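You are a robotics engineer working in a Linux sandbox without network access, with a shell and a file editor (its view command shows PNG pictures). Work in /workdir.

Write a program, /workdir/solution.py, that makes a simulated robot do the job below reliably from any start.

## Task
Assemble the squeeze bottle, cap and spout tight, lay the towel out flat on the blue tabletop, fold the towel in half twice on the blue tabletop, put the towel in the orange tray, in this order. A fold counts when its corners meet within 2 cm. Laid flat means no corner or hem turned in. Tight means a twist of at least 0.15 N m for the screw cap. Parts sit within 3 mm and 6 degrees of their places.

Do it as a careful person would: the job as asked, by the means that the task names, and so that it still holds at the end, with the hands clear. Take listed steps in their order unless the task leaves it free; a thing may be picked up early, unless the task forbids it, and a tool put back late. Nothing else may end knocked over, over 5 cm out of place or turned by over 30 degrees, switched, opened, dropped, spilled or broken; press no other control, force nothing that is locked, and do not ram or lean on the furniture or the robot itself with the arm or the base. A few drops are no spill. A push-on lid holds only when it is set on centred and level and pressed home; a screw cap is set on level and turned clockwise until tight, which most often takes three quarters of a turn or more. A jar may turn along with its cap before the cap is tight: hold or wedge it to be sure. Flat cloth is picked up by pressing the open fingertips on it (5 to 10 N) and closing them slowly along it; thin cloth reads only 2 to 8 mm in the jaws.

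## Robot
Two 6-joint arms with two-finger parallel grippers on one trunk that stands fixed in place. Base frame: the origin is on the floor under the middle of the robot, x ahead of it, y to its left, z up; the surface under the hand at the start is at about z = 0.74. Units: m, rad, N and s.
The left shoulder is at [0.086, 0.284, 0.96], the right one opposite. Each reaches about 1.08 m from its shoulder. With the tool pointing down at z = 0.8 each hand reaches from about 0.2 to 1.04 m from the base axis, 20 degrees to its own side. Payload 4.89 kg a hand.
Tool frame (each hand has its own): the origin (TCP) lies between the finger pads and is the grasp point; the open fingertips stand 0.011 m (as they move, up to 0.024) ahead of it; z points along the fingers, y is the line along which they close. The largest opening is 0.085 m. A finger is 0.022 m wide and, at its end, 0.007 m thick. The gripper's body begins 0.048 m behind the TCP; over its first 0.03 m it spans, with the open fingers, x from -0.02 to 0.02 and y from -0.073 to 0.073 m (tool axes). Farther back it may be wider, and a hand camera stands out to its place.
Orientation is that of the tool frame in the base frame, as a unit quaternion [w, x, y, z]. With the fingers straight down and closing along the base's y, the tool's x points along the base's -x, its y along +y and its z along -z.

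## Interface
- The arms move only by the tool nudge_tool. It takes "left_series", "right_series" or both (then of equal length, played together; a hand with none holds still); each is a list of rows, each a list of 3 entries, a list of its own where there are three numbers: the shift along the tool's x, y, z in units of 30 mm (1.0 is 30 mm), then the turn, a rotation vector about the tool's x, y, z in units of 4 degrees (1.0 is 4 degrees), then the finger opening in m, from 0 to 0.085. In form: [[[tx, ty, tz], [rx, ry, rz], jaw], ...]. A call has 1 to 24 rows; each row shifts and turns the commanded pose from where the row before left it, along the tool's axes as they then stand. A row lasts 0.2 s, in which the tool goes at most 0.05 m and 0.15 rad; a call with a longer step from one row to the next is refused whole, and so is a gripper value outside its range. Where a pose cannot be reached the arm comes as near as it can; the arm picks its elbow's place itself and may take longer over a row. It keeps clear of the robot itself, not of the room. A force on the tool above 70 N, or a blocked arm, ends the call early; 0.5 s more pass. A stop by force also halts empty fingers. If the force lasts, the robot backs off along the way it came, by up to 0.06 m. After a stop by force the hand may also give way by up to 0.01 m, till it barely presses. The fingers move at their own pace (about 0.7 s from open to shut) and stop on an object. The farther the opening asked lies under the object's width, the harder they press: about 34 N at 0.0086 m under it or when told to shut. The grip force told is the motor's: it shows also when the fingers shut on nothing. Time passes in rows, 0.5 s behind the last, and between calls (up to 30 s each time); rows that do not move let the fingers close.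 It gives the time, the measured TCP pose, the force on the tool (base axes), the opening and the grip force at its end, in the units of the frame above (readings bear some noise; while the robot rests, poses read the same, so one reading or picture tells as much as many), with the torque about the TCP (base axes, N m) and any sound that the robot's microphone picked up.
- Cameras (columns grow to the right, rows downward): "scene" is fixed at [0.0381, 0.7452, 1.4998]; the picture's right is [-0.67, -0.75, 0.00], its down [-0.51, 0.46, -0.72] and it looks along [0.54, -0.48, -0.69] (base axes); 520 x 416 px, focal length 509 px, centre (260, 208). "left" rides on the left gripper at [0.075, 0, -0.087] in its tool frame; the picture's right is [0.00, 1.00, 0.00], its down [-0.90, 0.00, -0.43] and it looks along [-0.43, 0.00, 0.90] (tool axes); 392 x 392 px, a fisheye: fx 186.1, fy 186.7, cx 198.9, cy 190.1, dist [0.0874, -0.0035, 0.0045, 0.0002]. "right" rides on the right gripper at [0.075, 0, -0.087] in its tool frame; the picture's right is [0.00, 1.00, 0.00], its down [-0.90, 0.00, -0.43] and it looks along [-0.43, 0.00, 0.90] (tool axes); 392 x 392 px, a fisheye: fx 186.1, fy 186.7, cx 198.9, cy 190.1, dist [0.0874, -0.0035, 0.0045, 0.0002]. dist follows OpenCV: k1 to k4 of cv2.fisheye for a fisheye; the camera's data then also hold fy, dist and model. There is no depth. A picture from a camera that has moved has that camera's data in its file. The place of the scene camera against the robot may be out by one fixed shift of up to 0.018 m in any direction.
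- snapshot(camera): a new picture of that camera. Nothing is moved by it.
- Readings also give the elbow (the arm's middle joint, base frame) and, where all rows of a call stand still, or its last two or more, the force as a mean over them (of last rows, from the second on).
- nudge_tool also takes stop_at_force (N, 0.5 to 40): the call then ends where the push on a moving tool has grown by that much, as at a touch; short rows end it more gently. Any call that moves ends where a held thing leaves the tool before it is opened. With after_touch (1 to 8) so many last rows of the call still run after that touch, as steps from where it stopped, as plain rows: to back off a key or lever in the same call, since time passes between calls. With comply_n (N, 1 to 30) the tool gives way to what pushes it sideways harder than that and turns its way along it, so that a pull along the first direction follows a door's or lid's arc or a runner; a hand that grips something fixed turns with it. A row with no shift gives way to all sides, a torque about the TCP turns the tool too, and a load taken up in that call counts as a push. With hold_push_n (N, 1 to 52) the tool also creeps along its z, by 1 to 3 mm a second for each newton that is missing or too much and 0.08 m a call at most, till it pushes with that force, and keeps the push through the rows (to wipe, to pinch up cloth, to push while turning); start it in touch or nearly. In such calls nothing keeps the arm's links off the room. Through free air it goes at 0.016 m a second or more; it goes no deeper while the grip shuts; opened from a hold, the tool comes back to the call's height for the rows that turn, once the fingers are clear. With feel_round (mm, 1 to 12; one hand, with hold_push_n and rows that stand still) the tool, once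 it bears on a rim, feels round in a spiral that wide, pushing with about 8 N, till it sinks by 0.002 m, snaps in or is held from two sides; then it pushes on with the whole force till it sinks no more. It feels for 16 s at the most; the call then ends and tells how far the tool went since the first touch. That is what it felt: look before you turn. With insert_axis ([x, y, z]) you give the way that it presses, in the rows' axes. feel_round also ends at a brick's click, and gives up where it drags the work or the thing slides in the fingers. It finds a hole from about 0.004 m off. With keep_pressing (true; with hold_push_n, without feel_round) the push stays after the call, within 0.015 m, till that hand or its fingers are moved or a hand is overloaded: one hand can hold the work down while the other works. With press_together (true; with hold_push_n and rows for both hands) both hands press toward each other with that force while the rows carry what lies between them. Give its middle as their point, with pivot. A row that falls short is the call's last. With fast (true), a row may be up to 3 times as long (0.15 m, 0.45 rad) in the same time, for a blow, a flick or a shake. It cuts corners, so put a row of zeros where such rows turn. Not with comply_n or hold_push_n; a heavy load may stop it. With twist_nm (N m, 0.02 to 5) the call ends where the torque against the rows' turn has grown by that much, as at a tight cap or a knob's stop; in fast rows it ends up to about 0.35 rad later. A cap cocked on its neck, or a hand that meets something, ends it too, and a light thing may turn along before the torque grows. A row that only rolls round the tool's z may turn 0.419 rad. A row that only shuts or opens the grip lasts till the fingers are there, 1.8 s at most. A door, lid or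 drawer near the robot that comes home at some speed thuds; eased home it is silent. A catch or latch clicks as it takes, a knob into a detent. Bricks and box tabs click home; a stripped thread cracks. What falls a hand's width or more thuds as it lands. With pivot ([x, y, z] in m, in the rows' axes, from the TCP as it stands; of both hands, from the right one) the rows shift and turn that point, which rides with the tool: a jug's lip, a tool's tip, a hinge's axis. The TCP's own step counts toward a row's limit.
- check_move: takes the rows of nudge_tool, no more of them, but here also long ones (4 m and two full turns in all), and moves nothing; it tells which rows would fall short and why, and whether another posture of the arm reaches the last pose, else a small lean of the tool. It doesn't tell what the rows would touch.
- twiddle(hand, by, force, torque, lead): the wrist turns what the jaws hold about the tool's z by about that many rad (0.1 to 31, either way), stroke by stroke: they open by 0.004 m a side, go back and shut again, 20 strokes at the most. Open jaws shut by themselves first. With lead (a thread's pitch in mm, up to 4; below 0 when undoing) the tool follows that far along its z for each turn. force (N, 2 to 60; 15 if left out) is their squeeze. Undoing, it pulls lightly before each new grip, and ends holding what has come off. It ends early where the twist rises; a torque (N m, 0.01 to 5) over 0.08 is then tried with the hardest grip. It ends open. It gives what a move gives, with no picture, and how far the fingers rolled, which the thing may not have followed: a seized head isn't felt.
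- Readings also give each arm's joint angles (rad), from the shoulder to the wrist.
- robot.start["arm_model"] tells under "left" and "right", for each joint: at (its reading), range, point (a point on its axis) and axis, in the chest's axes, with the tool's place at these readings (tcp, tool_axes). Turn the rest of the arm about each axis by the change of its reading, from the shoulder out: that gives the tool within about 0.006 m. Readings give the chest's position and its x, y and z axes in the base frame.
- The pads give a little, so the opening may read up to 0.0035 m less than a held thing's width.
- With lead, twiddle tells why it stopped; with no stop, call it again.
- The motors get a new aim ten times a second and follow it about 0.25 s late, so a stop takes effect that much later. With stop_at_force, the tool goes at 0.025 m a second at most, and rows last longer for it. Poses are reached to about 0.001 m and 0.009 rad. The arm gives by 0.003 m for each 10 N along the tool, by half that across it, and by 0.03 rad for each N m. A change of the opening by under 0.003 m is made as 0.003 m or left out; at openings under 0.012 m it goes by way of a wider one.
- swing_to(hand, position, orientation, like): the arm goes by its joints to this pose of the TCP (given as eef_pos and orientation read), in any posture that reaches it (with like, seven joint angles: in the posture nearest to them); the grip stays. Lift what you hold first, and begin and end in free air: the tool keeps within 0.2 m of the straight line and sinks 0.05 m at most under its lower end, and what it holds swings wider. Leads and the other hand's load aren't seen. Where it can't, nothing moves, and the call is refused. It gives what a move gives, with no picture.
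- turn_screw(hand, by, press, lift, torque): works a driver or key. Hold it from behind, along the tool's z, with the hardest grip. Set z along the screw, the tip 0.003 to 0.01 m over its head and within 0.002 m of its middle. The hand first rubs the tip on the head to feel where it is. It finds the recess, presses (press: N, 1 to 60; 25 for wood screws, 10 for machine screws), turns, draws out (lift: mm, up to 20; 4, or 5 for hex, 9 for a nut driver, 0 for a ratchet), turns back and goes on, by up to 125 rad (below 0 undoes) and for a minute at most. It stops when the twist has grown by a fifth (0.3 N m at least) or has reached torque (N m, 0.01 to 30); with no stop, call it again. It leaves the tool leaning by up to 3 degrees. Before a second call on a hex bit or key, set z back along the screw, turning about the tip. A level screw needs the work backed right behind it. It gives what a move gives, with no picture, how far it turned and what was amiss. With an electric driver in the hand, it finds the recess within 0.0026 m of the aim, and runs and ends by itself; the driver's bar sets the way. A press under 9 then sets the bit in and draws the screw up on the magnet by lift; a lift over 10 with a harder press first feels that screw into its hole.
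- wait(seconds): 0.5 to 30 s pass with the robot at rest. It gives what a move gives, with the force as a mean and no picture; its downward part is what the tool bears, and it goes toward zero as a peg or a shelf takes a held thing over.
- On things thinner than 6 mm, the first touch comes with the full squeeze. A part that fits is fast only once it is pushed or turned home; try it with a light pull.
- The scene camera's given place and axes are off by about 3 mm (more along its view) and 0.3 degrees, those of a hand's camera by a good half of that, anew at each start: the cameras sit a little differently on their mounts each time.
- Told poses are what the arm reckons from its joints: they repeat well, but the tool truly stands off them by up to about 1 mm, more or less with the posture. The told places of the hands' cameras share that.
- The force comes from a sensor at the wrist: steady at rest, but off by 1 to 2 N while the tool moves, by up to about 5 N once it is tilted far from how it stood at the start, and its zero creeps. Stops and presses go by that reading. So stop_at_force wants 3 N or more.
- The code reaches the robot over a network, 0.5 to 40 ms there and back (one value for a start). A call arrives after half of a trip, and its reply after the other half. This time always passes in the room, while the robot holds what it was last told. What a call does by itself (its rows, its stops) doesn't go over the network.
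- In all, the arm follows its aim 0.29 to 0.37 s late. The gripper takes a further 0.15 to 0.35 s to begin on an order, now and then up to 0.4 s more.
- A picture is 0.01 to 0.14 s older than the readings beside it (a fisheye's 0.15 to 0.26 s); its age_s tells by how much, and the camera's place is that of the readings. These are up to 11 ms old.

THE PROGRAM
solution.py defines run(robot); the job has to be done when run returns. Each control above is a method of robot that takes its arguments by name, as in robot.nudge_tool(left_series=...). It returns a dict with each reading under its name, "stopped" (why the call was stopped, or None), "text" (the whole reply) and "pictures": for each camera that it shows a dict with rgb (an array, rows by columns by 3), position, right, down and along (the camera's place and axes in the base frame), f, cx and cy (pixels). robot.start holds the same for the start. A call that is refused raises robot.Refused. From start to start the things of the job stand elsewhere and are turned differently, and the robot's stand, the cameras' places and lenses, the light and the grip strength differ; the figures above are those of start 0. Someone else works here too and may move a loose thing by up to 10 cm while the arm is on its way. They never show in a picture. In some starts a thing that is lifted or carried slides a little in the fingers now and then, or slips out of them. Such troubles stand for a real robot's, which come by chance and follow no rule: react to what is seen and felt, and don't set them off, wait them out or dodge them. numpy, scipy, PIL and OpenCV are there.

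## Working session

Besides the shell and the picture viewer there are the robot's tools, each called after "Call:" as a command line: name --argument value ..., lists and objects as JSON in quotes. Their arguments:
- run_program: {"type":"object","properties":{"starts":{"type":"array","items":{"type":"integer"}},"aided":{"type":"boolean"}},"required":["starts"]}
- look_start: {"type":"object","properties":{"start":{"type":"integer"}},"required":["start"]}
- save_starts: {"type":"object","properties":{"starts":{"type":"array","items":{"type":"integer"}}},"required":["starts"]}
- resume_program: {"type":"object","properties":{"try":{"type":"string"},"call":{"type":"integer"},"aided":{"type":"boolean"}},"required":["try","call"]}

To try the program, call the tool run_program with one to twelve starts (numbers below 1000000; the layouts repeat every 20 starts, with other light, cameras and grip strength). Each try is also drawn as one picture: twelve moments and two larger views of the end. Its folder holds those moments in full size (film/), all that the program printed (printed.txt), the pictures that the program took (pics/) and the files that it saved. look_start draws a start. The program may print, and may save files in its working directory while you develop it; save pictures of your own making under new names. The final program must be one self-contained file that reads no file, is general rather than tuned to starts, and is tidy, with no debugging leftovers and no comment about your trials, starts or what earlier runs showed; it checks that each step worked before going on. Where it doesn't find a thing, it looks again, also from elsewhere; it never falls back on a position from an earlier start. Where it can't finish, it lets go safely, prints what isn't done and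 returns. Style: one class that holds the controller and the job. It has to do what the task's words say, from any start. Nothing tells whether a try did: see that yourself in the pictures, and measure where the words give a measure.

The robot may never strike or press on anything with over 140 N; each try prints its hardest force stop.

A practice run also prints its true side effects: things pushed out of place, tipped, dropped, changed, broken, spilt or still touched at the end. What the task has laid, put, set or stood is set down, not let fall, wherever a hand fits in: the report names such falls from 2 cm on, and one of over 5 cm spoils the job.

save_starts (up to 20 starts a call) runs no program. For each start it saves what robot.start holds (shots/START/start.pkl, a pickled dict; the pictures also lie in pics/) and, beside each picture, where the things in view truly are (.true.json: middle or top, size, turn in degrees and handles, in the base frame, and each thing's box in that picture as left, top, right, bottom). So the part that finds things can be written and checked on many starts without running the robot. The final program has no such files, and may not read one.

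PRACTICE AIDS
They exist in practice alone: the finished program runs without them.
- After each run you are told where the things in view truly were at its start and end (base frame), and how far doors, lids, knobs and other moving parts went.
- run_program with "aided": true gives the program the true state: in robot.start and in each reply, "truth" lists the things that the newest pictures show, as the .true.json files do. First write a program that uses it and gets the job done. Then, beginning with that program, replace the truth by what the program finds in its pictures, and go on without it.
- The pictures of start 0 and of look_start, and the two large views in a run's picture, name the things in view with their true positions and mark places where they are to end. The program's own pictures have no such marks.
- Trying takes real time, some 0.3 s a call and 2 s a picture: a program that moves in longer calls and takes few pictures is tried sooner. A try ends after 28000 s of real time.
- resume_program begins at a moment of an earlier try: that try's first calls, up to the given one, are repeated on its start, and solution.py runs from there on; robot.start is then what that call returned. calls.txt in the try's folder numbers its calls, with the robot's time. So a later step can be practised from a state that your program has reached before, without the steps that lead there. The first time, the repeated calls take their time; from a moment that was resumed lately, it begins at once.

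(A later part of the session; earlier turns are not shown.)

```bash
cd /workdir; cat src/a_head.py; cat src/b_motion.py
```

```text
"""Assemble the squeeze bottle, lay the towel out, fold it twice and put it in the tray."""
from types import SimpleNamespace

import cv2
import numpy as np
from scipy.optimize import least_squares
from scipy.spatial.transform import Rotation

HANDS = ("left", "right")
SIDE = {"left": 1.0, "right": -1.0}
UP = np.array([0.0, 0.0, 1.0])
TABLE = 0.74
OPEN = 0.085
TIPS = 0.024
TOWEL_LONG, TOWEL_SHORT = 0.445, 0.30


class Failed(Exception):
    """A step that did not work and has no further remedy."""


def unit(v):
    v = np.asarray(v, float)
    return v / np.linalg.norm(v)


def norm(v):
    return float(np.linalg.norm(v))


def at(xy, z):
    return np.array([xy[0], xy[1], z], float)


def across(v):
    """The plane vector turned a quarter to the left."""
    return np.array([-v[1], v[0]], float)


def heading(v):
    return float(np.arctan2(v[1], v[0]))


def wrap(angle):
    return (angle + np.pi) % (2 * np.pi) - np.pi


def turned(axis, angle):
    return Rotation.from_rotvec(unit(axis) * angle).as_matrix()


def down(yaw=0.0):
    """Tool axes with the fingers down and the camera looking along yaw."""
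    return turned(UP, yaw) @ np.diag([-1.0, 1.0, -1.0])


def leaned(axes, toward, angle):
    """The axes with the fingertips swung by angle toward a direction of the plane."""
    return turned([toward[1], -toward[0], 0.0], angle) @ axes


def project(pic, points):
    """Pixels (column, row) of base-frame points in a hand camera's picture."""
    d = np.asarray(points, float) - pic["position"]
    x, y, z = d @ pic["right"], d @ pic["down"], d @ pic["along"]
    r = np.hypot(x, y) + 1e-12
    t = np.arctan2(r, z)
    s = t * (1 + np.polyval([*pic["dist"][::-1], 0.0], t * t)) / r
    return np.stack([pic["cx"] - 0.5 + pic["f"] * x * s, pic["cy"] - 0.5 + pic["fy"] * y * s], -1)


def unhidden(pic, uv):
    """Which pixels show the room, not the open gripper or the lens's rim."""
    u, v = (uv[..., 0] - pic["cx"]) / pic["f"], (uv[..., 1] - pic["cy"]) / pic["fy"]
    rows, columns = pic["rgb"].shape[:2]
    inside = (uv[..., 0] > 1) & (uv[..., 0] < columns - 2) & (uv[..., 1] > 1) & (uv[..., 1] < rows - 2)
    return inside & (np.hypot(u, v) < 1.15) & ((v < 0.12) | ((np.abs(u) < 0.3) & (v < 0.56)))


def colours(rgb):
    """Log red over blue, log green over blue and log brightness."""
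    log = np.log(rgb.astype(np.float32) + 6)
    return np.stack([log[..., 0] - log[..., 2], log[..., 1] - log[..., 2], log.mean(-1)], -1)


def table_colour(pic):
    """The colour of the tabletop, which is the bluest large thing in any view."""
    c = colours(cv2.GaussianBlur(pic["rgb"], (0, 0), 1.5))[::2, ::2].reshape(-1, 3)
    c = c[c[:, 2] > 4.3]
    return np.median(c[c[:, 0] < np.percentile(c[:, 0], 8) + 0.12], axis=0)


def plan_view(pic, centre, half, cell, z=TABLE):
    """The picture laid on a level plane, with its colours relative to the tabletop's."""
    steps = half - (np.arange(round(2 * half / cell)) + 0.5) * cell
    xy = np.stack(np.meshgrid(centre[0] + steps, centre[1] + steps, indexing="ij"), -1)
    uv = project(pic, np.dstack([xy, np.full(xy.shape[:2], z)])).astype(np.float32)
    rgb = cv2.remap(cv2.GaussianBlur(pic["rgb"], (0, 0), 0.6), uv[..., 0], uv[..., 1], cv2.INTER_LINEAR)
    warm, green, light = np.moveaxis(colours(rgb) - table_colour(pic), -1, 0)
    seen = unhidden(pic, uv)
    return SimpleNamespace(
        xy=xy, cell=cell, rgb=rgb, seen=seen, warm=warm, green=green, light=light,
        blue=seen & (warm < 0.2) & (green < 0.3) & (light > -0.9),
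        red=seen & (warm - green > 0.6) & (green < 0.48),
        orange=seen & (warm > 0.9) & (green > 0.52))


def disc(size):
    size = max(1, round(size)) | 1
    return cv2.getStructuringElement(cv2.MORPH_ELLIPSE, (size, size))


def opened(mask, size):
    return cv2.morphologyEx(mask.astype(np.uint8), cv2.MORPH_OPEN, disc(size)) > 0


def grown(mask, size):
    return cv2.dilate(mask.astype(np.uint8), disc(size)) > 0


def filled(mask):
    outlines, _ = cv2.findContours(mask.astype(np.uint8), cv2.RETR_EXTERNAL, cv2.CHAIN_APPROX_NONE)
    return cv2.drawContours(np.zeros(mask.shape, np.uint8), outlines, -1, 1, -1) > 0


def blob(mask, weight):
    """The connected part of mask that holds the most of weight; empty if none holds any."""
    count, labels = cv2.connectedComponents(mask.astype(np.uint8))
    score = np.bincount(labels[mask & weight], minlength=count)
    return (labels == score.argmax()) & mask


def outline(view, mask):
    """The points round a connected mask, in order."""
    lines, _ = cv2.findContours(mask.astype(np.uint8), cv2.RETR_EXTERNAL, cv2.CHAIN_APPROX_NONE)
    line = max(lines, key=len)[:, 0]
    return view.xy[line[:, 1], line[:, 0]]


def farthest(points, direction, depth=0.001):
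    """The middle of the points that lie farthest along a direction."""
    reach = points @ unit(direction)
    best = points[reach.argmax()]
    return points[(reach >= reach.max() - depth) & (np.linalg.norm(points - best, axis=1) < 0.02)].mean(0)


def fit_line(points):
    middle = points.mean(0)
    return middle, np.linalg.svd(points - middle, full_matrices=False)[2][0]


def fit_box(points):
    """Middle, long axis, length and width of the smallest rectangle round the points."""
    (x, y), (a, b), angle = cv2.minAreaRect((points * 1000).astype(np.float32))
    axis = np.array([np.cos(np.radians(angle)), np.sin(np.radians(angle))])
    return np.array([x, y]) / 1000, axis if a >= b else across(axis), max(a, b) / 1000, min(a, b) / 1000


class Job:
    """The controller of both arms and the steps of the job."""

    def __init__(self, robot):
        self.robot = robot
        self.now = robot.start
        self.jaw = {h: OPEN if self.width(h) > 0.08 else 0.0 for h in HANDS}
        self.edge = None

    # ---- readings and motion ----

    def call(self, name, **arguments):
        reply = getattr(self.robot, name)(**arguments)
        if "left_eef_pos" in reply:
            self.now = reply
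        return reply

    def pos(self, hand):
        return np.array(self.now[hand + "_eef_pos"], float)

    def axes(self, hand):
        return Rotation.from_quat(np.roll(self.now[hand + "_orientation"], -1)).as_matrix()

    def width(self, hand):
        return self.now[hand + "_grip_width"]

    def force(self, hand):
        return np.array(self.now[hand + "_force"], float)

    def picture(self, hand):
        return self.call("snapshot", camera=hand)["pictures"][hand]

    def rows(self, hand, poses):
        """The rows that lead from the hand's present pose through (position, axes, jaw) poses."""
        p, r = self.pos(hand), self.axes(hand)
        rows = []
        for q, s, jaw in poses:
            turn = Rotation.from_matrix(r.T @ s).as_rotvec() / np.radians(4)
            rows.append([(r.T @ (q - p) / 0.03).tolist(), turn.tolist(), float(jaw)])
            p, r = q, s
        return rows

    def sampled(self, stations, step, turn):
        """Stations ({hand: (position, axes, jaw)}, the rest optional) cut into rows' worth of poses."""
        last = {h: (self.pos(h), self.axes(h), self.jaw[h]) for h in HANDS if any(h in s for s in stations)}
        poses = []
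        for station in stations:
            goal = {}
            for h, old in last.items():
                new = (*station.get(h, ()), None, None, None)
                goal[h] = tuple(o if n is None else np.asarray(n, float) for o, n in zip(old, new))
            spin = {h: Rotation.from_matrix(last[h][1].T @ goal[h][1]).as_rotvec() for h in last}
            count = int(np.ceil(max(max(norm(goal[h][0] - last[h][0]) / step, norm(spin[h]) / turn, 1) for h in last) - 1e-6))
            for t in np.arange(1, count + 1) / count:
                poses.append({h: (p + t * (goal[h][0] - p), r @ Rotation.from_rotvec(t * spin[h]).as_matrix(), goal[h][2])
                              for h, (p, r, _) in last.items()})
            last = goal
        return poses

    def move(self, *stations, step=0.04, turn=0.115, rest=0, **options):
        """Go through the stations in straight lines. True if the last one was reached with no stop."""
        poses = self.sampled(stations, step, turn)
        poses += poses[-1:] * rest
        for first in range(0, len(poses), 24):
            part = poses[first:first + 24]
            reply = self.call("nudge_tool", **{h + "_series": self.rows(h, [p[h] for p in part]) for h in part[0]}, **options)
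            for h, (_, _, jaw) in part[-1].items():
                self.jaw[h] = float(jaw)
            if reply["stopped"]:
                return False
            if any(norm(self.pos(h) - p) > 0.009 or Rotation.from_matrix(self.axes(h).T @ r).magnitude() > 0.03
                   for h, (p, r, _) in part[-1].items()):
                return False
        return True

    def go(self, hand, position=None, axes=None, jaw=None, **options):
        return self.move({hand: (position, axes, jaw)}, **options)

    def shift(self, hand, by, **options):
        return self.go(hand, self.pos(hand) + by, **options)

    def stand(self, hand, jaws, **options):
        """Rows that only set the fingers."""
        self.jaw[hand] = float(jaws[-1])
        return self.call("nudge_tool", **{hand + "_series": [[[0, 0, 0], [0, 0, 0], float(w)] for w in jaws]}, **options)

    def can_reach(self, hand, *poses):
        """Whether the arm gets through the (position, axes) poses in straight lines."""
        rows = self.rows(hand, [(np.asarray(p, float), r, self.jaw[hand]) for p, r in poses])
        return "fall short" not in self.call("check_move", **{hand + "_series": rows})["text"]

    def rise(self, height, hands=HANDS):
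        low = {h: (at(self.pos(h), height),) for h in hands if self.pos(h)[2] < height - 0.005}
        if low:
            self.move(low)

    def parked(self, hand):
        return np.array([0.40, SIDE[hand] * 0.52, 1.04]), down(), OPEN
```

```bash
cd /workdir; cat src/d_towel.py; cat dev/over.py dev/x1.py dev/mk.sh dev/mont.py
```

```text
    # ---- seeing the towel ----

    def cloth_mask(self, view):
        on_table = view.xy[..., 0] > self.edge + 0.003
        pale = view.seen & on_table & (view.warm > 0.19) & ~grown(view.orange, 0.004 / view.cell)
        pale &= view.green < 0.5
        return filled(blob(opened(pale, 0.004 / view.cell), opened(view.red, 0.005 / view.cell)))

    def see_towel(self, centre, height=1.02):
        """Look down on the towel: its outline, its box and the four points farthest toward the box's corners."""
        hand = "right" if centre[1] < 0.2 else "left"
        other = "left" if hand == "right" else "right"
        self.rise(0.93)
        self.move({hand: (at(centre, height) + [0.075, 0, 0], down(), OPEN), other: self.parked(other)}, rest=1)
        view = plan_view(self.picture(hand), centre, 0.42, 0.001)
        mask = self.cloth_mask(view)
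        if mask.sum() < 5000:
            return None
        rim = outline(view, mask)
        middle, axis, length, depth = fit_box(rim)
        if abs(axis[1]) < abs(axis[0]):
            axis, length, depth = across(axis), depth, length
        left = axis * np.sign(axis[1])
        far = -across(left)
        corners = {(i, j): farthest(rim, i * far + j * left) for i in (-1, 1) for j in (-1, 1)}
        return SimpleNamespace(view=view, mask=mask, rim=rim, middle=middle, left=left, far=far, length=length, depth=depth,
                               corners=corners, share=mask.sum() * view.cell ** 2 / (TOWEL_LONG * TOWEL_SHORT))

    # ---- handling cloth ----

    def pinch(self, hand, spot, axes, opening=0.04, push=7):
        """Press the open fingers on the cloth and shut them along it. True if they hold some."""
        self.move({hand: (at(spot, max(self.pos(hand)[2], TABLE + 0.07)), axes, opening)}, {hand: (at(spot, TABLE + 0.036),)}, rest=1)
        self.go(hand, at(spot, TABLE + 0.012), step=0.004, stop_at_force=4)
        self.stand(hand, [opening, *np.arange(opening, 0.001, -0.005), 0, 0, 0], hold_push_n=push)
        return self.width(hand) > 0.001

    def let_go(self, outward, opening=0.045):
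        """Open the fingers away from the cloth's body, {hand: direction}, and lift them off."""
        start = {h: self.pos(h) for h in outward}
        stations = [{h: (start[h] + at(d, 0) * w / 2, None, w) for h, d in outward.items()} for w in (0.014, 0.024, 0.034, opening)]
        self.move(*stations, rest=3)
        self.move({h: (self.pos(h) + 0.08 * UP,) for h in outward})

    def hem_axes(self, hand, outward):
        """Axes that shut across a hem with that outward normal, the camera on the arm's own side."""
        look = across(outward)
        return down(heading(look * -np.sign(look[1]) * SIDE[hand]))

    def pair(self, x, y, half, z, lean=0.0):
        """A station with the hands side by side, shutting along x."""
        return {h: (np.array([x, y + SIDE[h] * half, z]), leaned(self.hem_axes(h, (1.0, 0.0)), (1, 0), lean)) for h in HANDS}

    def hang_and_lay(self, end, lane):
        """Lift the hem that both hands hold, pull it taut and lay the towel down with that hem at the far (1) or near (-1) end."""
        near = self.edge + 0.04
        stop = near + 0.015 if end < 0 else near + TOWEL_SHORT - 0.015
        begin = near + TOWEL_SHORT + 0.06 if end < 0 else near - 0.07
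        high = TABLE + TIPS + TOWEL_SHORT + 0.02
        half = norm(self.pos("left") - self.pos("right")) / 2
        middle = self.edge + 0.18
        self.move(self.pair(middle, lane, half - 0.01, high), step=0.03, rest=1)
        self.move(self.pair(middle, lane, TOWEL_LONG / 2 + 0.01, high), step=0.003, stop_at_force=3)
        if min(self.width(h) for h in HANDS) < 0.001:
            return False
        half = norm(self.pos("left") - self.pos("right")) / 2 - 0.002
        lean = 0.35 if end < 0 else 0.0
        self.move(self.pair(begin, lane, half, high, lean), step=0.025, rest=2)
        self.move(self.pair(begin, lane, half, high - 0.035, lean),
                  self.pair(begin + end * 0.09, lane, half, high - 0.085, lean),
                  self.pair(stop - end * 0.025, lane, half, TABLE + TIPS + 0.02),
                  self.pair(stop, lane, half, TABLE + TIPS + 0.004), step=0.02)
        self.let_go({h: (end, 0) for h in HANDS})
        return True

    def corner_grip(self, hand, corner, outward, inward, bite=0.031, opening=0.04):
        """Look closely at a corner and pinch its hem there; outward is the hem's normal, inward runs along it."""
        axes = self.hem_axes(hand, outward)
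        self.go(hand, at(corner + 0.04 * inward, TABLE + 0.1), axes, OPEN, rest=1)
        view = plan_view(self.picture(hand), corner, 0.09, 0.0005)
        mask = self.cloth_mask(view)
        if mask.sum() < 2000:
            return False
        points = view.xy[mask]
        tip = farthest(points, outward - inward)
        along, out = (points - tip) @ inward, (points - tip) @ outward
        side = np.percentile(along[out > -bite], 0.5)
        under = (np.abs(along - side - 0.011) < 0.008) & (out > -0.05)
        hem = np.percentile(out[under], 99)
        spot = tip + (side + 0.009) * inward + (hem + opening / 2 - bite) * outward
        self.trace(view, [tip, spot])
        return self.pinch(hand, spot, axes, opening)

    def trace(self, *a):
        pass

    def spread_pass(self, towel, end, lane):
        if towel.share < 0.45:
            band = towel.view.xy[opened(towel.view.red & towel.mask, 11) & ~grown(~towel.view.red, 7)]
            spots = {"left": farthest(band, (-0.6, 1), 0.01), "right": farthest(band, (-1, -0.8), 0.01)}
            for h in HANDS:
                axes = self.hem_axes(h, (1.0, 0.0))
                self.go(h, at(spots[h], 0.93), axes)
                if not self.pinch(h, spots[h] - [0.012, 0], axes, 0.045):
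                    return False
                self.shift(h, [0, 0.03 * (h == "left"), 0.02])
        else:
            along = unit(towel.corners[end, 1] - towel.corners[end, -1])
            outward = -end * across(along)
            self.move({h: (at(towel.corners[end, SIDE[h]], 0.9), self.hem_axes(h, outward)) for h in HANDS})
            for h in HANDS:
                if not self.corner_grip(h, towel.corners[end, SIDE[h]], outward, -SIDE[h] * along):
                    return False
        return self.hang_and_lay(end, lane)


import pickle, time, traceback
LOG = open("log.txt", "w")


def log(*a):
    print(*[np.round(x, 4).tolist() if isinstance(x, (np.ndarray, float)) else x for x in a], file=LOG, flush=True)


class Dev(Job):
    n = 0
    truth = {}
    calls = 0

    def call(self, name, **a):
        r = super().call(name, **a)
        self.calls += 1
        for t in r.get("truth") or []:
            self.truth[t["name"]] = t
        if name not in ("snapshot", "check_move"):
            extra = [l for l in r["text"].split("\n") if not l.startswith(("left_", "right_", "time", "chest", "left joints", "right joints", "truth"))]
            print(self.calls, name, "t=%.1f" % r["time"], {k: v for k, v in a.items() if "series" not in k},
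                  *["| %s %s F%s T%s w%.4f" % (h[0], r[h + "_eef_pos"], r[h + "_force"], r[h + "_wrist_torque"], r[h + "_grip_width"]) for h in HANDS if h + "_series" in a or a.get("hand") == h or name == "wait"],
                  extra, file=open("trace.txt", "a"))
        return r

    def picture(self, hand):
        pic = super().picture(hand)
        pickle.dump(dict(pic=pic, truth=dict(self.truth), hand=hand, pos=self.pos(hand), axes=self.axes(hand), edge=self.edge), open("p%03d.pkl" % self.calls, "wb"))
        return pic

    def move(self, *s, **k):
        ok = super().move(*s, **k)
        if not ok and "stop_at_force" not in k and "twist_nm" not in k:
            log("  MOVE SHORT at call", self.calls, self.now["stopped"], {h: (np.round(v[0], 3).tolist() if v[0] is not None else None, self.pos(h).tolist()) for h, v in s[-1].items()})
        return ok

    def draw(self, view, name, pts=(), rim=None, text="", crop=None, corners=True):
        o = view.rgb[..., ::-1].copy()
        px = lambda p: (int((view.xy[0, 0, 1] - p[1]) / view.cell), int((view.xy[0, 0, 0] - p[0]) / view.cell))
        if rim is not None:
            for p in rim[::4]: o[px(p)[1], px(p)[0]] = (0, 255, 255)
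        for p in pts: cv2.drawMarker(o, px(p), (255, 0, 0), cv2.MARKER_CROSS, 12, 1)
        if "towel" in self.truth and corners:
            for p in self.truth["towel"]["own_corners"]: cv2.circle(o, px(p), 4, (0, 200, 0), 1)
        if crop: o = o[crop[0]:-crop[0], crop[1]:-crop[1]].copy()
        cv2.putText(o, text, (130, 14), 0, 0.45, (0, 255, 255))
        cv2.imwrite(name + ".png", o)

    def trace(self, view, pts):
        self.draw(view, "c%03d" % self.calls, pts)

    def see_towel(self, *a, **k):
        t = super().see_towel(*a, **k)
        if t:
            tr = self.truth.get("towel", {})
            c = t.corners
            sides = np.array([norm(c[-1, 1] - c[-1, -1]), norm(c[1, 1] - c[1, -1]), norm(c[1, 1] - c[-1, 1]), norm(c[1, -1] - c[-1, -1])])
            log("see", self.calls, "t", self.now["time"], "share", round(t.share, 3), "sides", sides.round(3), "true", tr.get("lies_open"), tr.get("top_z"), tr.get("own_corners"))
            self.draw(t.view, "m%03d" % self.calls, c.values(), None, "%.2f true %s %s" % (t.share, tr.get("lies_open"), tr.get("top_z")), (215, 130))
        return t

    def pinch(self, hand, *a, **k):
        ok = super().pinch(hand, *a, **k)
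        log("  pinch", self.calls, hand, self.pos(hand), self.width(hand))
        return ok


def run(robot):
    j = Dev(robot)
    T = {t["name"]: t for t in robot.start["truth"]}
    tx, ty, _ = T["blue tabletop"]["top"]
    j.edge = tx - 0.35
    lane = ty
    try:
        t = j.see_towel(T["towel"]["centre"])
        end = -1
        for n in range(4):
            ok = j.spread_pass(t, end, lane)
            log("pass", end, ok)
            if ok: end = -end
            else:
                j.move({h: (at(j.pos(h), 0.8),) for h in HANDS if j.width(h) > 0.001}) if max(j.width(h) for h in HANDS) > 0.001 else None
                j.move({h: (None, None, 0.05) for h in HANDS}, rest=3)
            t = j.see_towel((j.edge + 0.19, lane))
    except Exception:
        log(traceback.format_exc()); print("EXC")
#!/bin/bash
# mk.sh x1 -> solution.py = src/*.py + dev/over.py + dev/x1.py
cd /workdir; cat src/[a-e]_*.py dev/over.py dev/$1.py > solution.py; python3 -m py_compile solution.py; date +%H:%M:%S
import sys
from PIL import Image, ImageDraw
# usage: mont.py out cols scale [crop l,t,r,b or -] files...
out, cols, scale, crop = sys.argv[1], int(sys.argv[2]), float(sys.argv[3]), sys.argv[4]
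ims = []
for f in sys.argv[5:]:
    im = Image.open(f).convert("RGB")
    if crop != "-": im = im.crop(tuple(map(int, crop.split(","))))
    im = im.resize((int(im.width * scale), int(im.height * scale)), Image.BICUBIC)
    p = f.split("/")
    ImageDraw.Draw(im).text((3, 3), (p[1] + " " if len(p) > 2 else "") + p[-1][:-4], fill=(255, 255, 0))
    ims.append(im)
w, h = max(i.width for i in ims), max(i.height for i in ims)
W = Image.new("RGB", (w * cols, h * ((len(ims) + cols - 1) // cols)))
for k, im in enumerate(ims): W.paste(im, ((k % cols) * w, (k // cols) * h))
W.save(out)
```

```bash
cd /workdir; for s in 0 1 2 8 11 12; do echo == $s; cut -c1-220 runs/011_start$s/log.txt; done
```

```text
== 0
see 2 t 2.5 share 0.302 sides [0.253, 0.22, 0.106, 0.145] true 0.28 0.804 [[0.599, 0.023, 0.741], [0.655, -0.021, 0.743], [0.639, 0.209, 0.741], [0.576, 0.231, 0.741]]
  pinch 6 left [0.5932, 0.2179, 0.7662] 0.0055
  pinch 11 right [0.5821, -0.0038, 0.7675] 0.0023
pass -1 True
see 23 t 61.0 share 0.992 sides [0.42, 0.428, 0.301, 0.297] true 0.94 0.756 [[0.423, -0.128, 0.741], [0.704, -0.166, 0.741], [0.707, 0.261, 0.741], [0.41, 0.257, 0.741]]
  pinch 29 left [0.6947, 0.2515, 0.7662] 0.0023
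  pinch 34 right [0.6943, -0.1608, 0.7656] 0.0023
pass 1 True
see 44 t 107.1 share 1.04 sides [0.438, 0.451, 0.304, 0.303] true 1.0 0.755 [[0.411, -0.169, 0.741], [0.714, -0.164, 0.741], [0.72, 0.269, 0.742], [0.412, 0.267, 0.741]]
  pinch 50 left [0.4243, 0.2586, 0.766] 0.0023
  pinch 55 right [0.4242, -0.159, 0.7655] 0.0023
pass -1 True
see 65 t 150.1 share 1.014 sides [0.453, 0.44, 0.301, 0.297] true 0.94 0.757 [[0.412, -0.167, 0.741], [0.703, -0.165, 0.741], [0.705, 0.27, 0.741], [0.403, 0.267, 0.741]]
  pinch 71 left [0.6939, 0.2609, 0.7662] 0.0023
  pinch 76 right [0.6917, -0.1584, 0.7655] 0.0023
pass 1 True
see 86 t 195.4 share 1.016 sides [0.439, 0.455, 0.3, 0.301] true 0.95 0.756 [[0.424, -0.178, 0.741], [0.725, -0.165, 0.741], [0.711, 0.268, 0.741], [0.411, 0.259, 0.741]]
== 1
see 2 t 2.5 share 0.281 sides [0.222, 0.213, 0.112, 0.152] true 0.26 0.809 [[0.591, -0.079, 0.741], [0.664, -0.137, 0.741], [0.642, 0.078, 0.741], [0.619, 0.098, 0.741]]
  pinch 6 left [0.602, 0.0414, 0.768] 0.0012
  pinch 11 right [0.5725, -0.1088, 0.7668] 0.0041
pass -1 True
see 22 t 56.2 share 0.799 sides [0.31, 0.508, 0.332, 0.283] true 0.72 0.76 [[0.475, -0.163, 0.741], [0.728, -0.248, 0.741], [0.812, 0.086, 0.742], [0.545, 0.112, 0.741]]
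pass 1 False
see 30 t 70.5 share 0.797 sides [0.31, 0.503, 0.332, 0.283] true 0.72 0.76 [[0.475, -0.163, 0.741], [0.728, -0.248, 0.741], [0.812, 0.086, 0.742], [0.545, 0.112, 0.741]]
pass 1 False
see 38 t 84.7 share 0.794 sides [0.31, 0.495, 0.327, 0.283] true 0.72 0.764 [[0.475, -0.163, 0.741], [0.728, -0.248, 0.741], [0.812, 0.086, 0.741], [0.545, 0.112, 0.741]]
pass 1 False
  MOVE SHORT at call 42 None {'left': ([0.839, 0.192, 0.8], [0.8416, 0.1935, 0.8154]), 'right': ([0.728, -0.248, 0.8], [0.7267, -0.2481, 0.8009])}
  MOVE SHORT at call 44 None {'left': ([0.84, 0.193, 0.93], [0.8393, 0.1901, 0.9143]), 'right': ([0.728, -0.249, 0.93], [0.7277, -0.2482, 0.9302])}
see 46 t 102.2 share 0.793 sides [0.313, 0.493, 0.329, 0.28] true 0.72 0.763 [[0.475, -0.163, 0.741], [0.728, -0.248, 0.741], [0.811, 0.085, 0.743], [0.545, 0.112, 0.741]]
== 2
see 2 t 2.3 share 0.311 sides [0.243, 0.19, 0.17, 0.15] true 0.29 0.804 [[0.534, 0.012, 0.741], [0.553, -0.058, 0.752], [0.684, 0.139, 0.741], [0.577, 0.173, 0.741]]
  pinch 6 left [0.5923, 0.1635, 0.7672] 0.0
pass -1 False
see 11 t 23.2 share 0.317 sides [0.219, 0.2, 0.178, 0.144] true 0.29 0.797 [[0.534, 0.012, 0.741], [0.553, -0.058, 0.751], [0.677, 0.147, 0.741], [0.584, 0.181, 0.741]]
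  pinch 15 left [0.594, 0.1589, 0.7673] 0.0055
  pinch 20 right [0.5027, -0.0013, 0.7675] 0.0043
pass -1 True
see 32 t 86.5 share 0.823 sides [0.426, 0.428, 0.234, 0.251] true 0.78 0.764 [[0.441, -0.161, 0.741], [0.682, -0.197, 0.741], [0.651, 0.23, 0.741], [0.435, 0.179, 0.741]]
  pinch 38 left [0.6397, 0.2161, 0.7657] 0.0029
  pinch 43 right [0.6708, -0.1919, 0.7656] 0.0023
pass 1 True
see 53 t 136.8 share 1.003 sides [0.429, 0.453, 0.297, 0.298] true 0.95 0.756 [[0.412, -0.215, 0.741], [0.705, -0.215, 0.741], [0.711, 0.219, 0.741], [0.415, 0.212, 0.741]]
  pinch 59 left [0.4255, 0.2024, 0.7655] 0.0029
  pinch 64 right [0.4234, -0.2086, 0.7655] 0.0029
pass -1 True
see 74 t 190.8 share 1.037 sides [0.446, 0.44, 0.3, 0.298] true 1.0 0.755 [[0.401, -0.216, 0.741], [0.706, -0.214, 0.741], [0.707, 0.221, 0.741], [0.406, 0.216, 0.741]]
== 8
  MOVE SHORT at call 1 None {'right': ([0.79, 0.13, 1.02], [0.7613, 0.0954, 1.0205]), 'left': ([0.4, 0.52, 1.04], [0.4288, 0.5079, 1.0526])}
see 2 t 2.1 share 0.294 sides [0.264, 0.22, 0.104, 0.143] true 0.27 0.804 [[0.654, 0.076, 0.741], [0.708, 0.01, 0.742], [0.744, 0.239, 0.741], [0.645, 0.209, 0.741]]
  pinch 6 left [0.6594, 0.2255, 0.7654] 0.002
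  pinch 11 right [0.6215, 0.0547, 0.767] 0.0047
pass -1 True
see 23 t 58.3 share 0.987 sides [0.372, 0.427, 0.3, 0.294] true 0.96 0.759 [[0.495, -0.114, 0.741], [0.756, -0.157, 0.741], [0.74, 0.273, 0.741], [0.457, 0.215, 0.741]]
  pinch 29 left [0.7284, 0.2631, 0.7654] 0.0025
  pinch 34 right [0.7455, -0.1513, 0.7653] 0.0027
pass 1 True
see 44 t 107.7 share 1.023 sides [0.424, 0.441, 0.302, 0.302] true 1.0 0.751 [[0.464, -0.17, 0.741], [0.773, -0.165, 0.741], [0.77, 0.269, 0.741], [0.462, 0.257, 0.741]]
  pinch 50 left [0.4741, 0.2547, 0.7656] 0.0025
  pinch 55 right [0.4765, -0.1617, 0.7657] 0.0027
pass -1 True
see 65 t 154.2 share 1.015 sides [0.446, 0.436, 0.299, 0.294] true 0.99 0.757 [[0.464, -0.17, 0.741], [0.756, -0.166, 0.741], [0.759, 0.27, 0.741], [0.465, 0.259, 0.741]]
  pinch 71 left [0.7478, 0.2611, 0.7655] 0.0027
  pinch 76 right [0.746, -0.1594, 0.7652] 0.0027
pass 1 True
see 86 t 206.3 share 1.025 sides [0.435, 0.442, 0.299, 0.301] true 1.0 0.752 [[0.462, -0.169, 0.741], [0.77, -0.166, 0.741], [0.772, 0.268, 0.741], [0.467, 0.264, 0.741]]
== 11
see 2 t 2.9 share 0.244 sides [0.218, 0.242, 0.163, 0.082] true 0.23 0.806 [[0.598, 0.081, 0.741], [0.662, 0.02, 0.753], [0.663, 0.249, 0.741], [0.582, 0.251, 0.741]]
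  pinch 6 left [0.6014, 0.19, 0.7671] 0.0072
  pinch 11 right [0.5747, 0.0478, 0.7668] 0.0
pass -1 False
see 16 t 45.8 share 0.292 sides [0.249, 0.255, 0.169, 0.085] true 0.27 0.796 [[0.601, 0.081, 0.741], [0.664, 0.02, 0.751], [0.653, 0.257, 0.741], [0.569, 0.285, 0.741]]
  pinch 20 left [0.5695, 0.2688, 0.7676] 0.0
pass -1 False
see 25 t 73.8 share 0.294 sides [0.251, 0.262, 0.162, 0.085] true 0.27 0.796 [[0.601, 0.081, 0.741], [0.664, 0.02, 0.751], [0.645, 0.258, 0.741], [0.569, 0.289, 0.741]]
  pinch 29 left [0.5605, 0.2624, 0.7673] 0.0036
  pinch 34 right [0.5735, 0.0499, 0.7666] 0.0
pass -1 False
see 39 t 111.0 share 0.326 sides [0.278, 0.268, 0.179, 0.096] true 0.29 0.798 [[0.601, 0.079, 0.741], [0.665, 0.018, 0.749], [0.64, 0.256, 0.741], [0.56, 0.309, 0.773]]
  pinch 43 left [0.5476, 0.2949, 0.7663] 0.0043
  pinch 48 right [0.5759, 0.0477, 0.7668] 0.0
pass -1 False
see 53 t 149.5 share 0.367 sides [0.31, 0.283, 0.181, 0.084] true 0.33 0.792 [[0.598, 0.078, 0.741], [0.665, 0.021, 0.75], [0.639, 0.258, 0.741], [0.541, 0.328, 0.741]]
== 12
see 2 t 2.5 share 0.32 sides [0.285, 0.225, 0.144, 0.14] true 0.3 0.8 [[0.644, 0.021, 0.741], [0.694, -0.031, 0.743], [0.704, 0.226, 0.741], [0.571, 0.205, 0.741]]
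  pinch 6 left [0.5877, 0.2169, 0.7658] 0.0016
  pinch 11 right [0.6179, -0.0071, 0.7678] 0.0031
pass -1 True
see 23 t 60.5 share 0.942 sides [0.421, 0.593, 0.305, 0.45] true 0.88 0.761 [[0.48, -0.221, 0.742], [0.718, -0.252, 0.741], [0.804, 0.168, 0.741], [0.498, 0.19, 0.741]]
  pinch 29 left [0.7919, 0.1646, 0.7662] 0.002
  MOVE SHORT at call 32 None {'right': ([0.837, -0.461, 0.776], [0.8379, -0.4616, 0.793])}
  pinch 34 right [0.8373, -0.4623, 0.7985] 0.0
pass 1 False
see 39 t 91.0 share 0.975 sides [0.428, 0.597, 0.3, 0.464] true 0.9 0.763 [[0.483, -0.211, 0.746], [0.728, -0.249, 0.741], [0.822, 0.166, 0.741], [0.525, 0.211, 0.741]]
  pinch 45 left [0.8098, 0.1679, 0.766] 0.0027
  MOVE SHORT at call 48 stopped in row 6 (right hand): the held thing left the tool; the commanded pose is now the measured one {'right': ([0.849, -0.459, 0.776], [0.85, -0.4597, 0.7785])}
  pinch 50 right [0.8502, -0.4599, 0.7699] 0.0331
  MOVE SHORT at call 51 stopped in row 3 (right hand): the held thing left the tool; the commanded pose is now the measured one {'left': ([0.65, 0.305, 1.084], [0.7832, 0.1901, 0.8172]), 'right': ([0.65, -0.305, 1.084], 
pass 1 True
see 65 t 173.1 share 0.463 sides [0.178, 0.373, 0.255, 0.216] true 0.42 0.781 [[0.574, -0.049, 0.742], [0.65, 0.244, 0.741], [0.808, 0.227, 0.741], [0.58, 0.271, 0.741]]
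  pinch 71 left [0.5658, 0.2817, 0.7675] 0.002
  pinch 76 right [0.4934, 0.0991, 0.7671] 0.0031
pass -1 True
see 86 t 228.4 share 0.559 sides [0.306, 0.234, 0.199, 0.222] true 0.52 0.782 [[0.61, -0.222, 0.743], [0.756, -0.085, 0.741], [0.777, 0.104, 0.741], [0.571, 0.057, 0.747]]
```

```bash
cd /workdir; python3 dev/mont.py tmp/m.png 5 0.6 - $(for s in 0 1 2 8 11 12; do ls runs/011_start$s/m*.png; done); ls runs/011_start0
```

```text
c026.png
c031.png
c047.png
c052.png
c068.png
c073.png
calls.txt
film
film.png
log.txt
m002.png
m023.png
m044.png
m065.png
m086.png
p002.pkl
p023.pkl
p026.pkl
p031.pkl
p044.pkl
p047.pkl
p052.pkl
p065.pkl
p068.pkl
p073.pkl
p086.pkl
pics
printed.txt
solution.py
trace.txt
```

View /workdir/tmp/m.png

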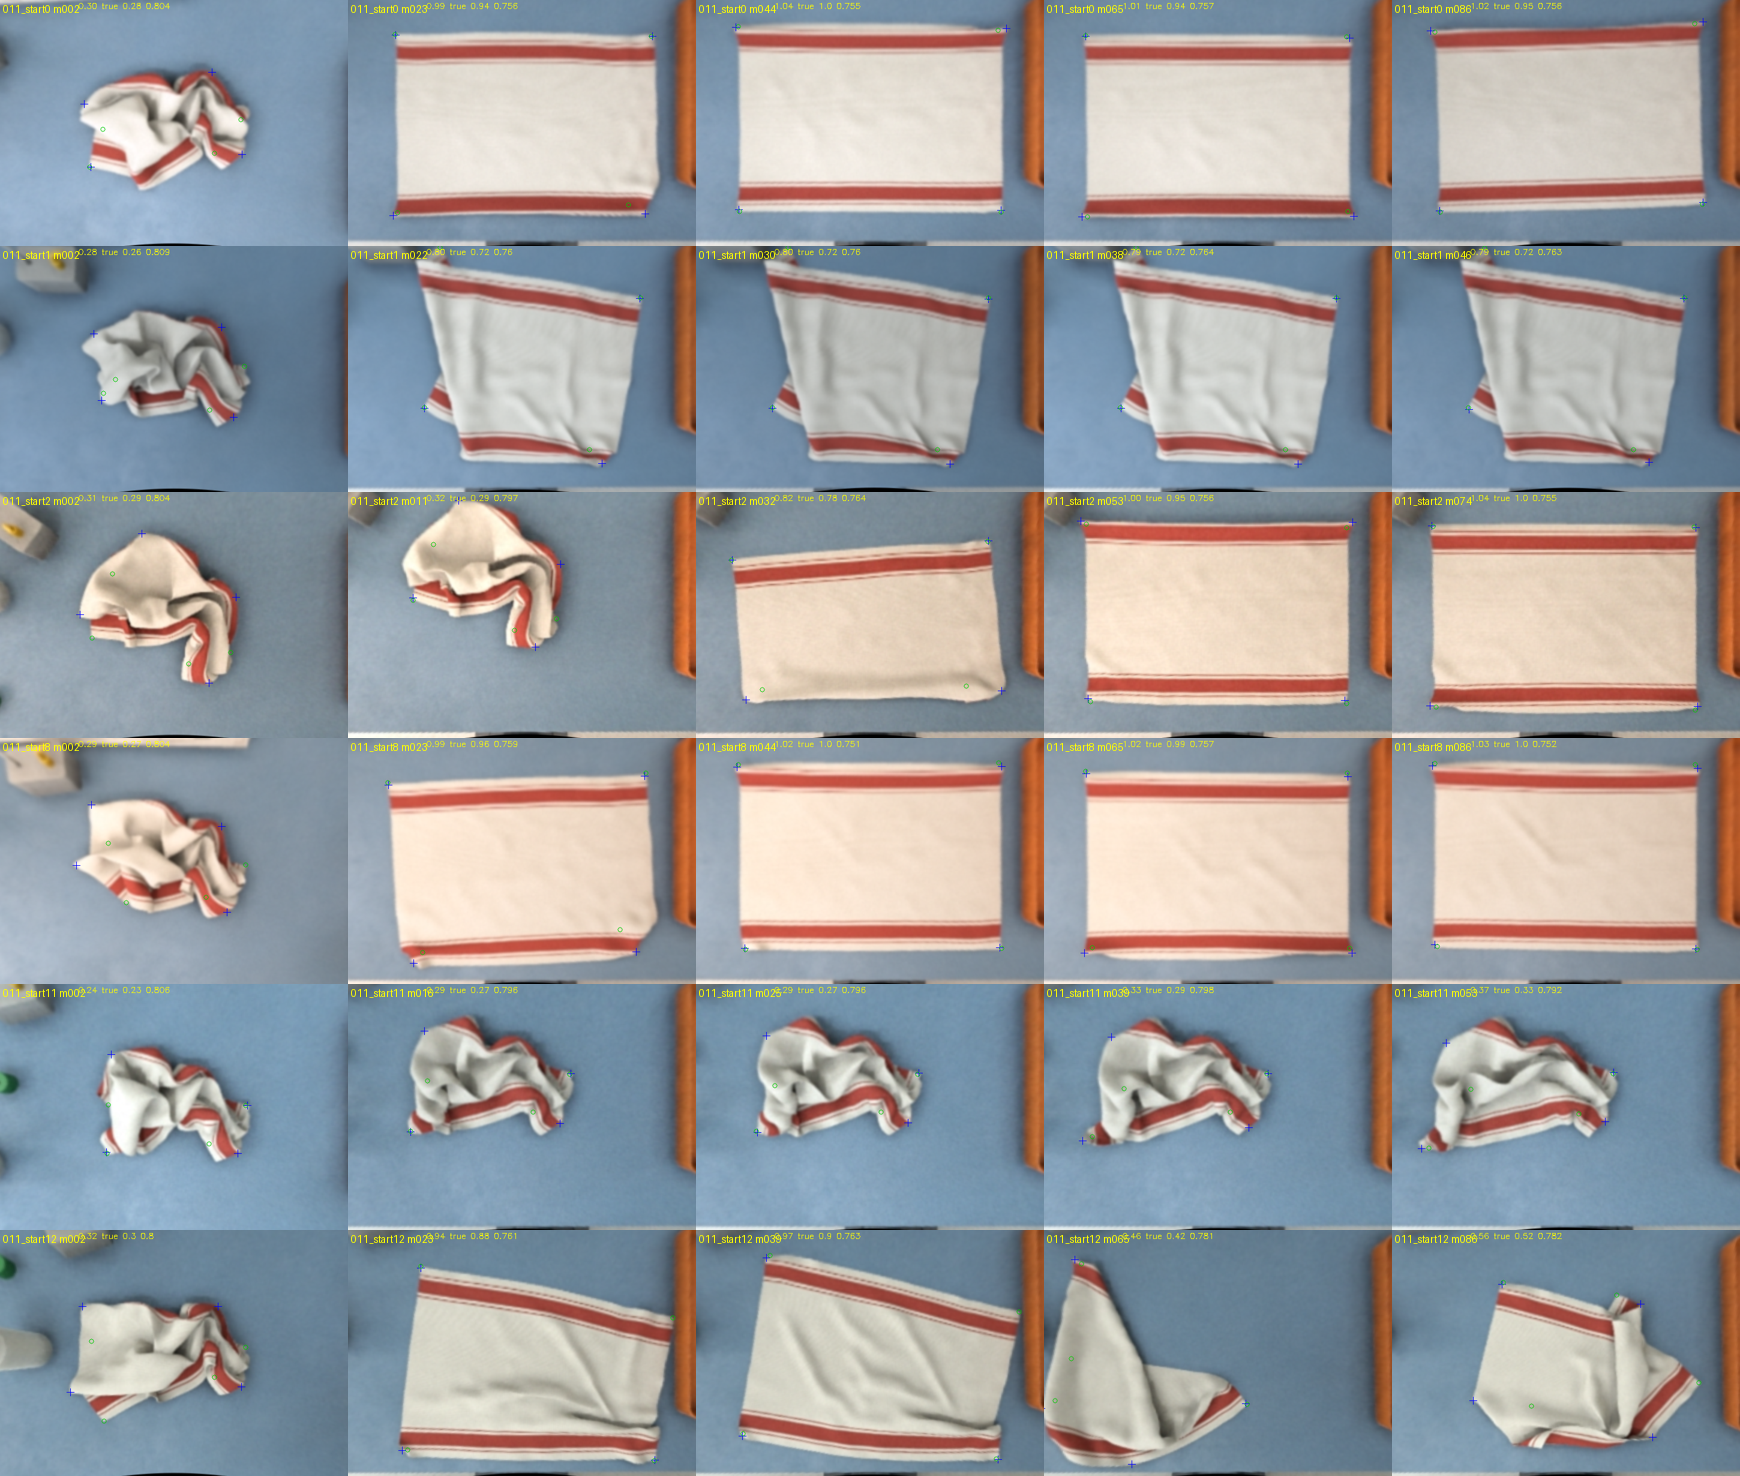

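```bash
cd /workdir; ls runs/004_start0; python3 dev/mont.py tmp/m.png 4 1.1 - runs/004_start0/{squeeze_bottle,dip_tube,spout,screw_cap}.png runs/004_start4/{squeeze_bottle,dip_tube,spout,screw_cap}.png runs/005_start14/{squeeze_bottle,dip_tube,spout,screw_cap}.png; cat shots/0/pics/*scene*.true.json | head -c 5000; ls shots/0 shots/0/pics
```

```text
calls.txt
dip_tube.pkl
dip_tube.png
film
film.png
pics
printed.txt
screw_cap.pkl
screw_cap.png
solution.py
spout.pkl
spout.png
squeeze_bottle.pkl
squeeze_bottle.png
survey.pkl
survey.png
towel.pkl
towel.png
towel_near.pkl
towel_near.png
{"time_s": 0.0, "things": [{"name": "squeeze bottle", "centre": [0.739, 0.541, 0.804], "size": [0.057, 0.057, 0.128], "yaw": -37.0, "tilt": 0, "foot_top_z": [0.74, 0.868], "box": [73, 202, 115, 264]}, {"name": "dip tube", "centre": [0.734, 0.434, 0.806], "size": [0.024, 0.024, 0.12], "yaw": -59.0, "tilt": 0, "foot_top_z": [0.746, 0.866], "box": [131, 179, 145, 213]}, {"name": "screw cap", "centre": [0.469, 0.439, 0.752], "size": [0.033, 0.033, 0.025], "yaw": -122.0, "tilt": 0, "foot_top_z": [0.74, 0.765], "box": [217, 295, 236, 318]}, {"name": "spout", "centre": [0.759, 0.385, 0.806], "size": [0.03, 0.013, 0.05], "yaw": -59.0, "tilt": 0, "foot_top_z": [0.781, 0.831], "box": [151, 176, 159, 199]}, {"name": "towel", "centre": [0.65, 0.091, 0.76], "corners": [[0.576, 0.231, 0.741], [0.606, -0.022, 0.742], [0.722, 0.026, 0.758], [0.681, 0.235, 0.744]], "top_z": 0.804, "own_corners": [[0.599, 0.023, 0.741], [0.655, -0.021, 0.743], [0.639, 0.209, 0.741], [0.576, 0.231, 0.741]], "lies_open": 0.28, "box": [238, 144, 343, 223]}, {"name": "blue tabletop", "top": [0.72, 0.05, 0.74], "size": [1.38, 0.7], "yaw": 90.0}, {"name": "tray", "top": [0.61, -0.315, 0.744], "size": [0.219, 0.294], "yaw": -90.0},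 {"name": "dip tube holder", "centre": [0.747, 0.413, 0.765], "size": [0.084, 0.052, 0.05], "yaw": -59.0, "tilt": 0, "foot_top_z": [0.74, 0.79], "box": [129, 189, 171, 237]}]}shots/0:
pics
start.pkl

shots/0/pics:
000_left.json
000_left.png
000_left.true.json
000_right.json
000_right.png
000_right.true.json
000_scene.json
000_scene.png
000_scene.true.json
```

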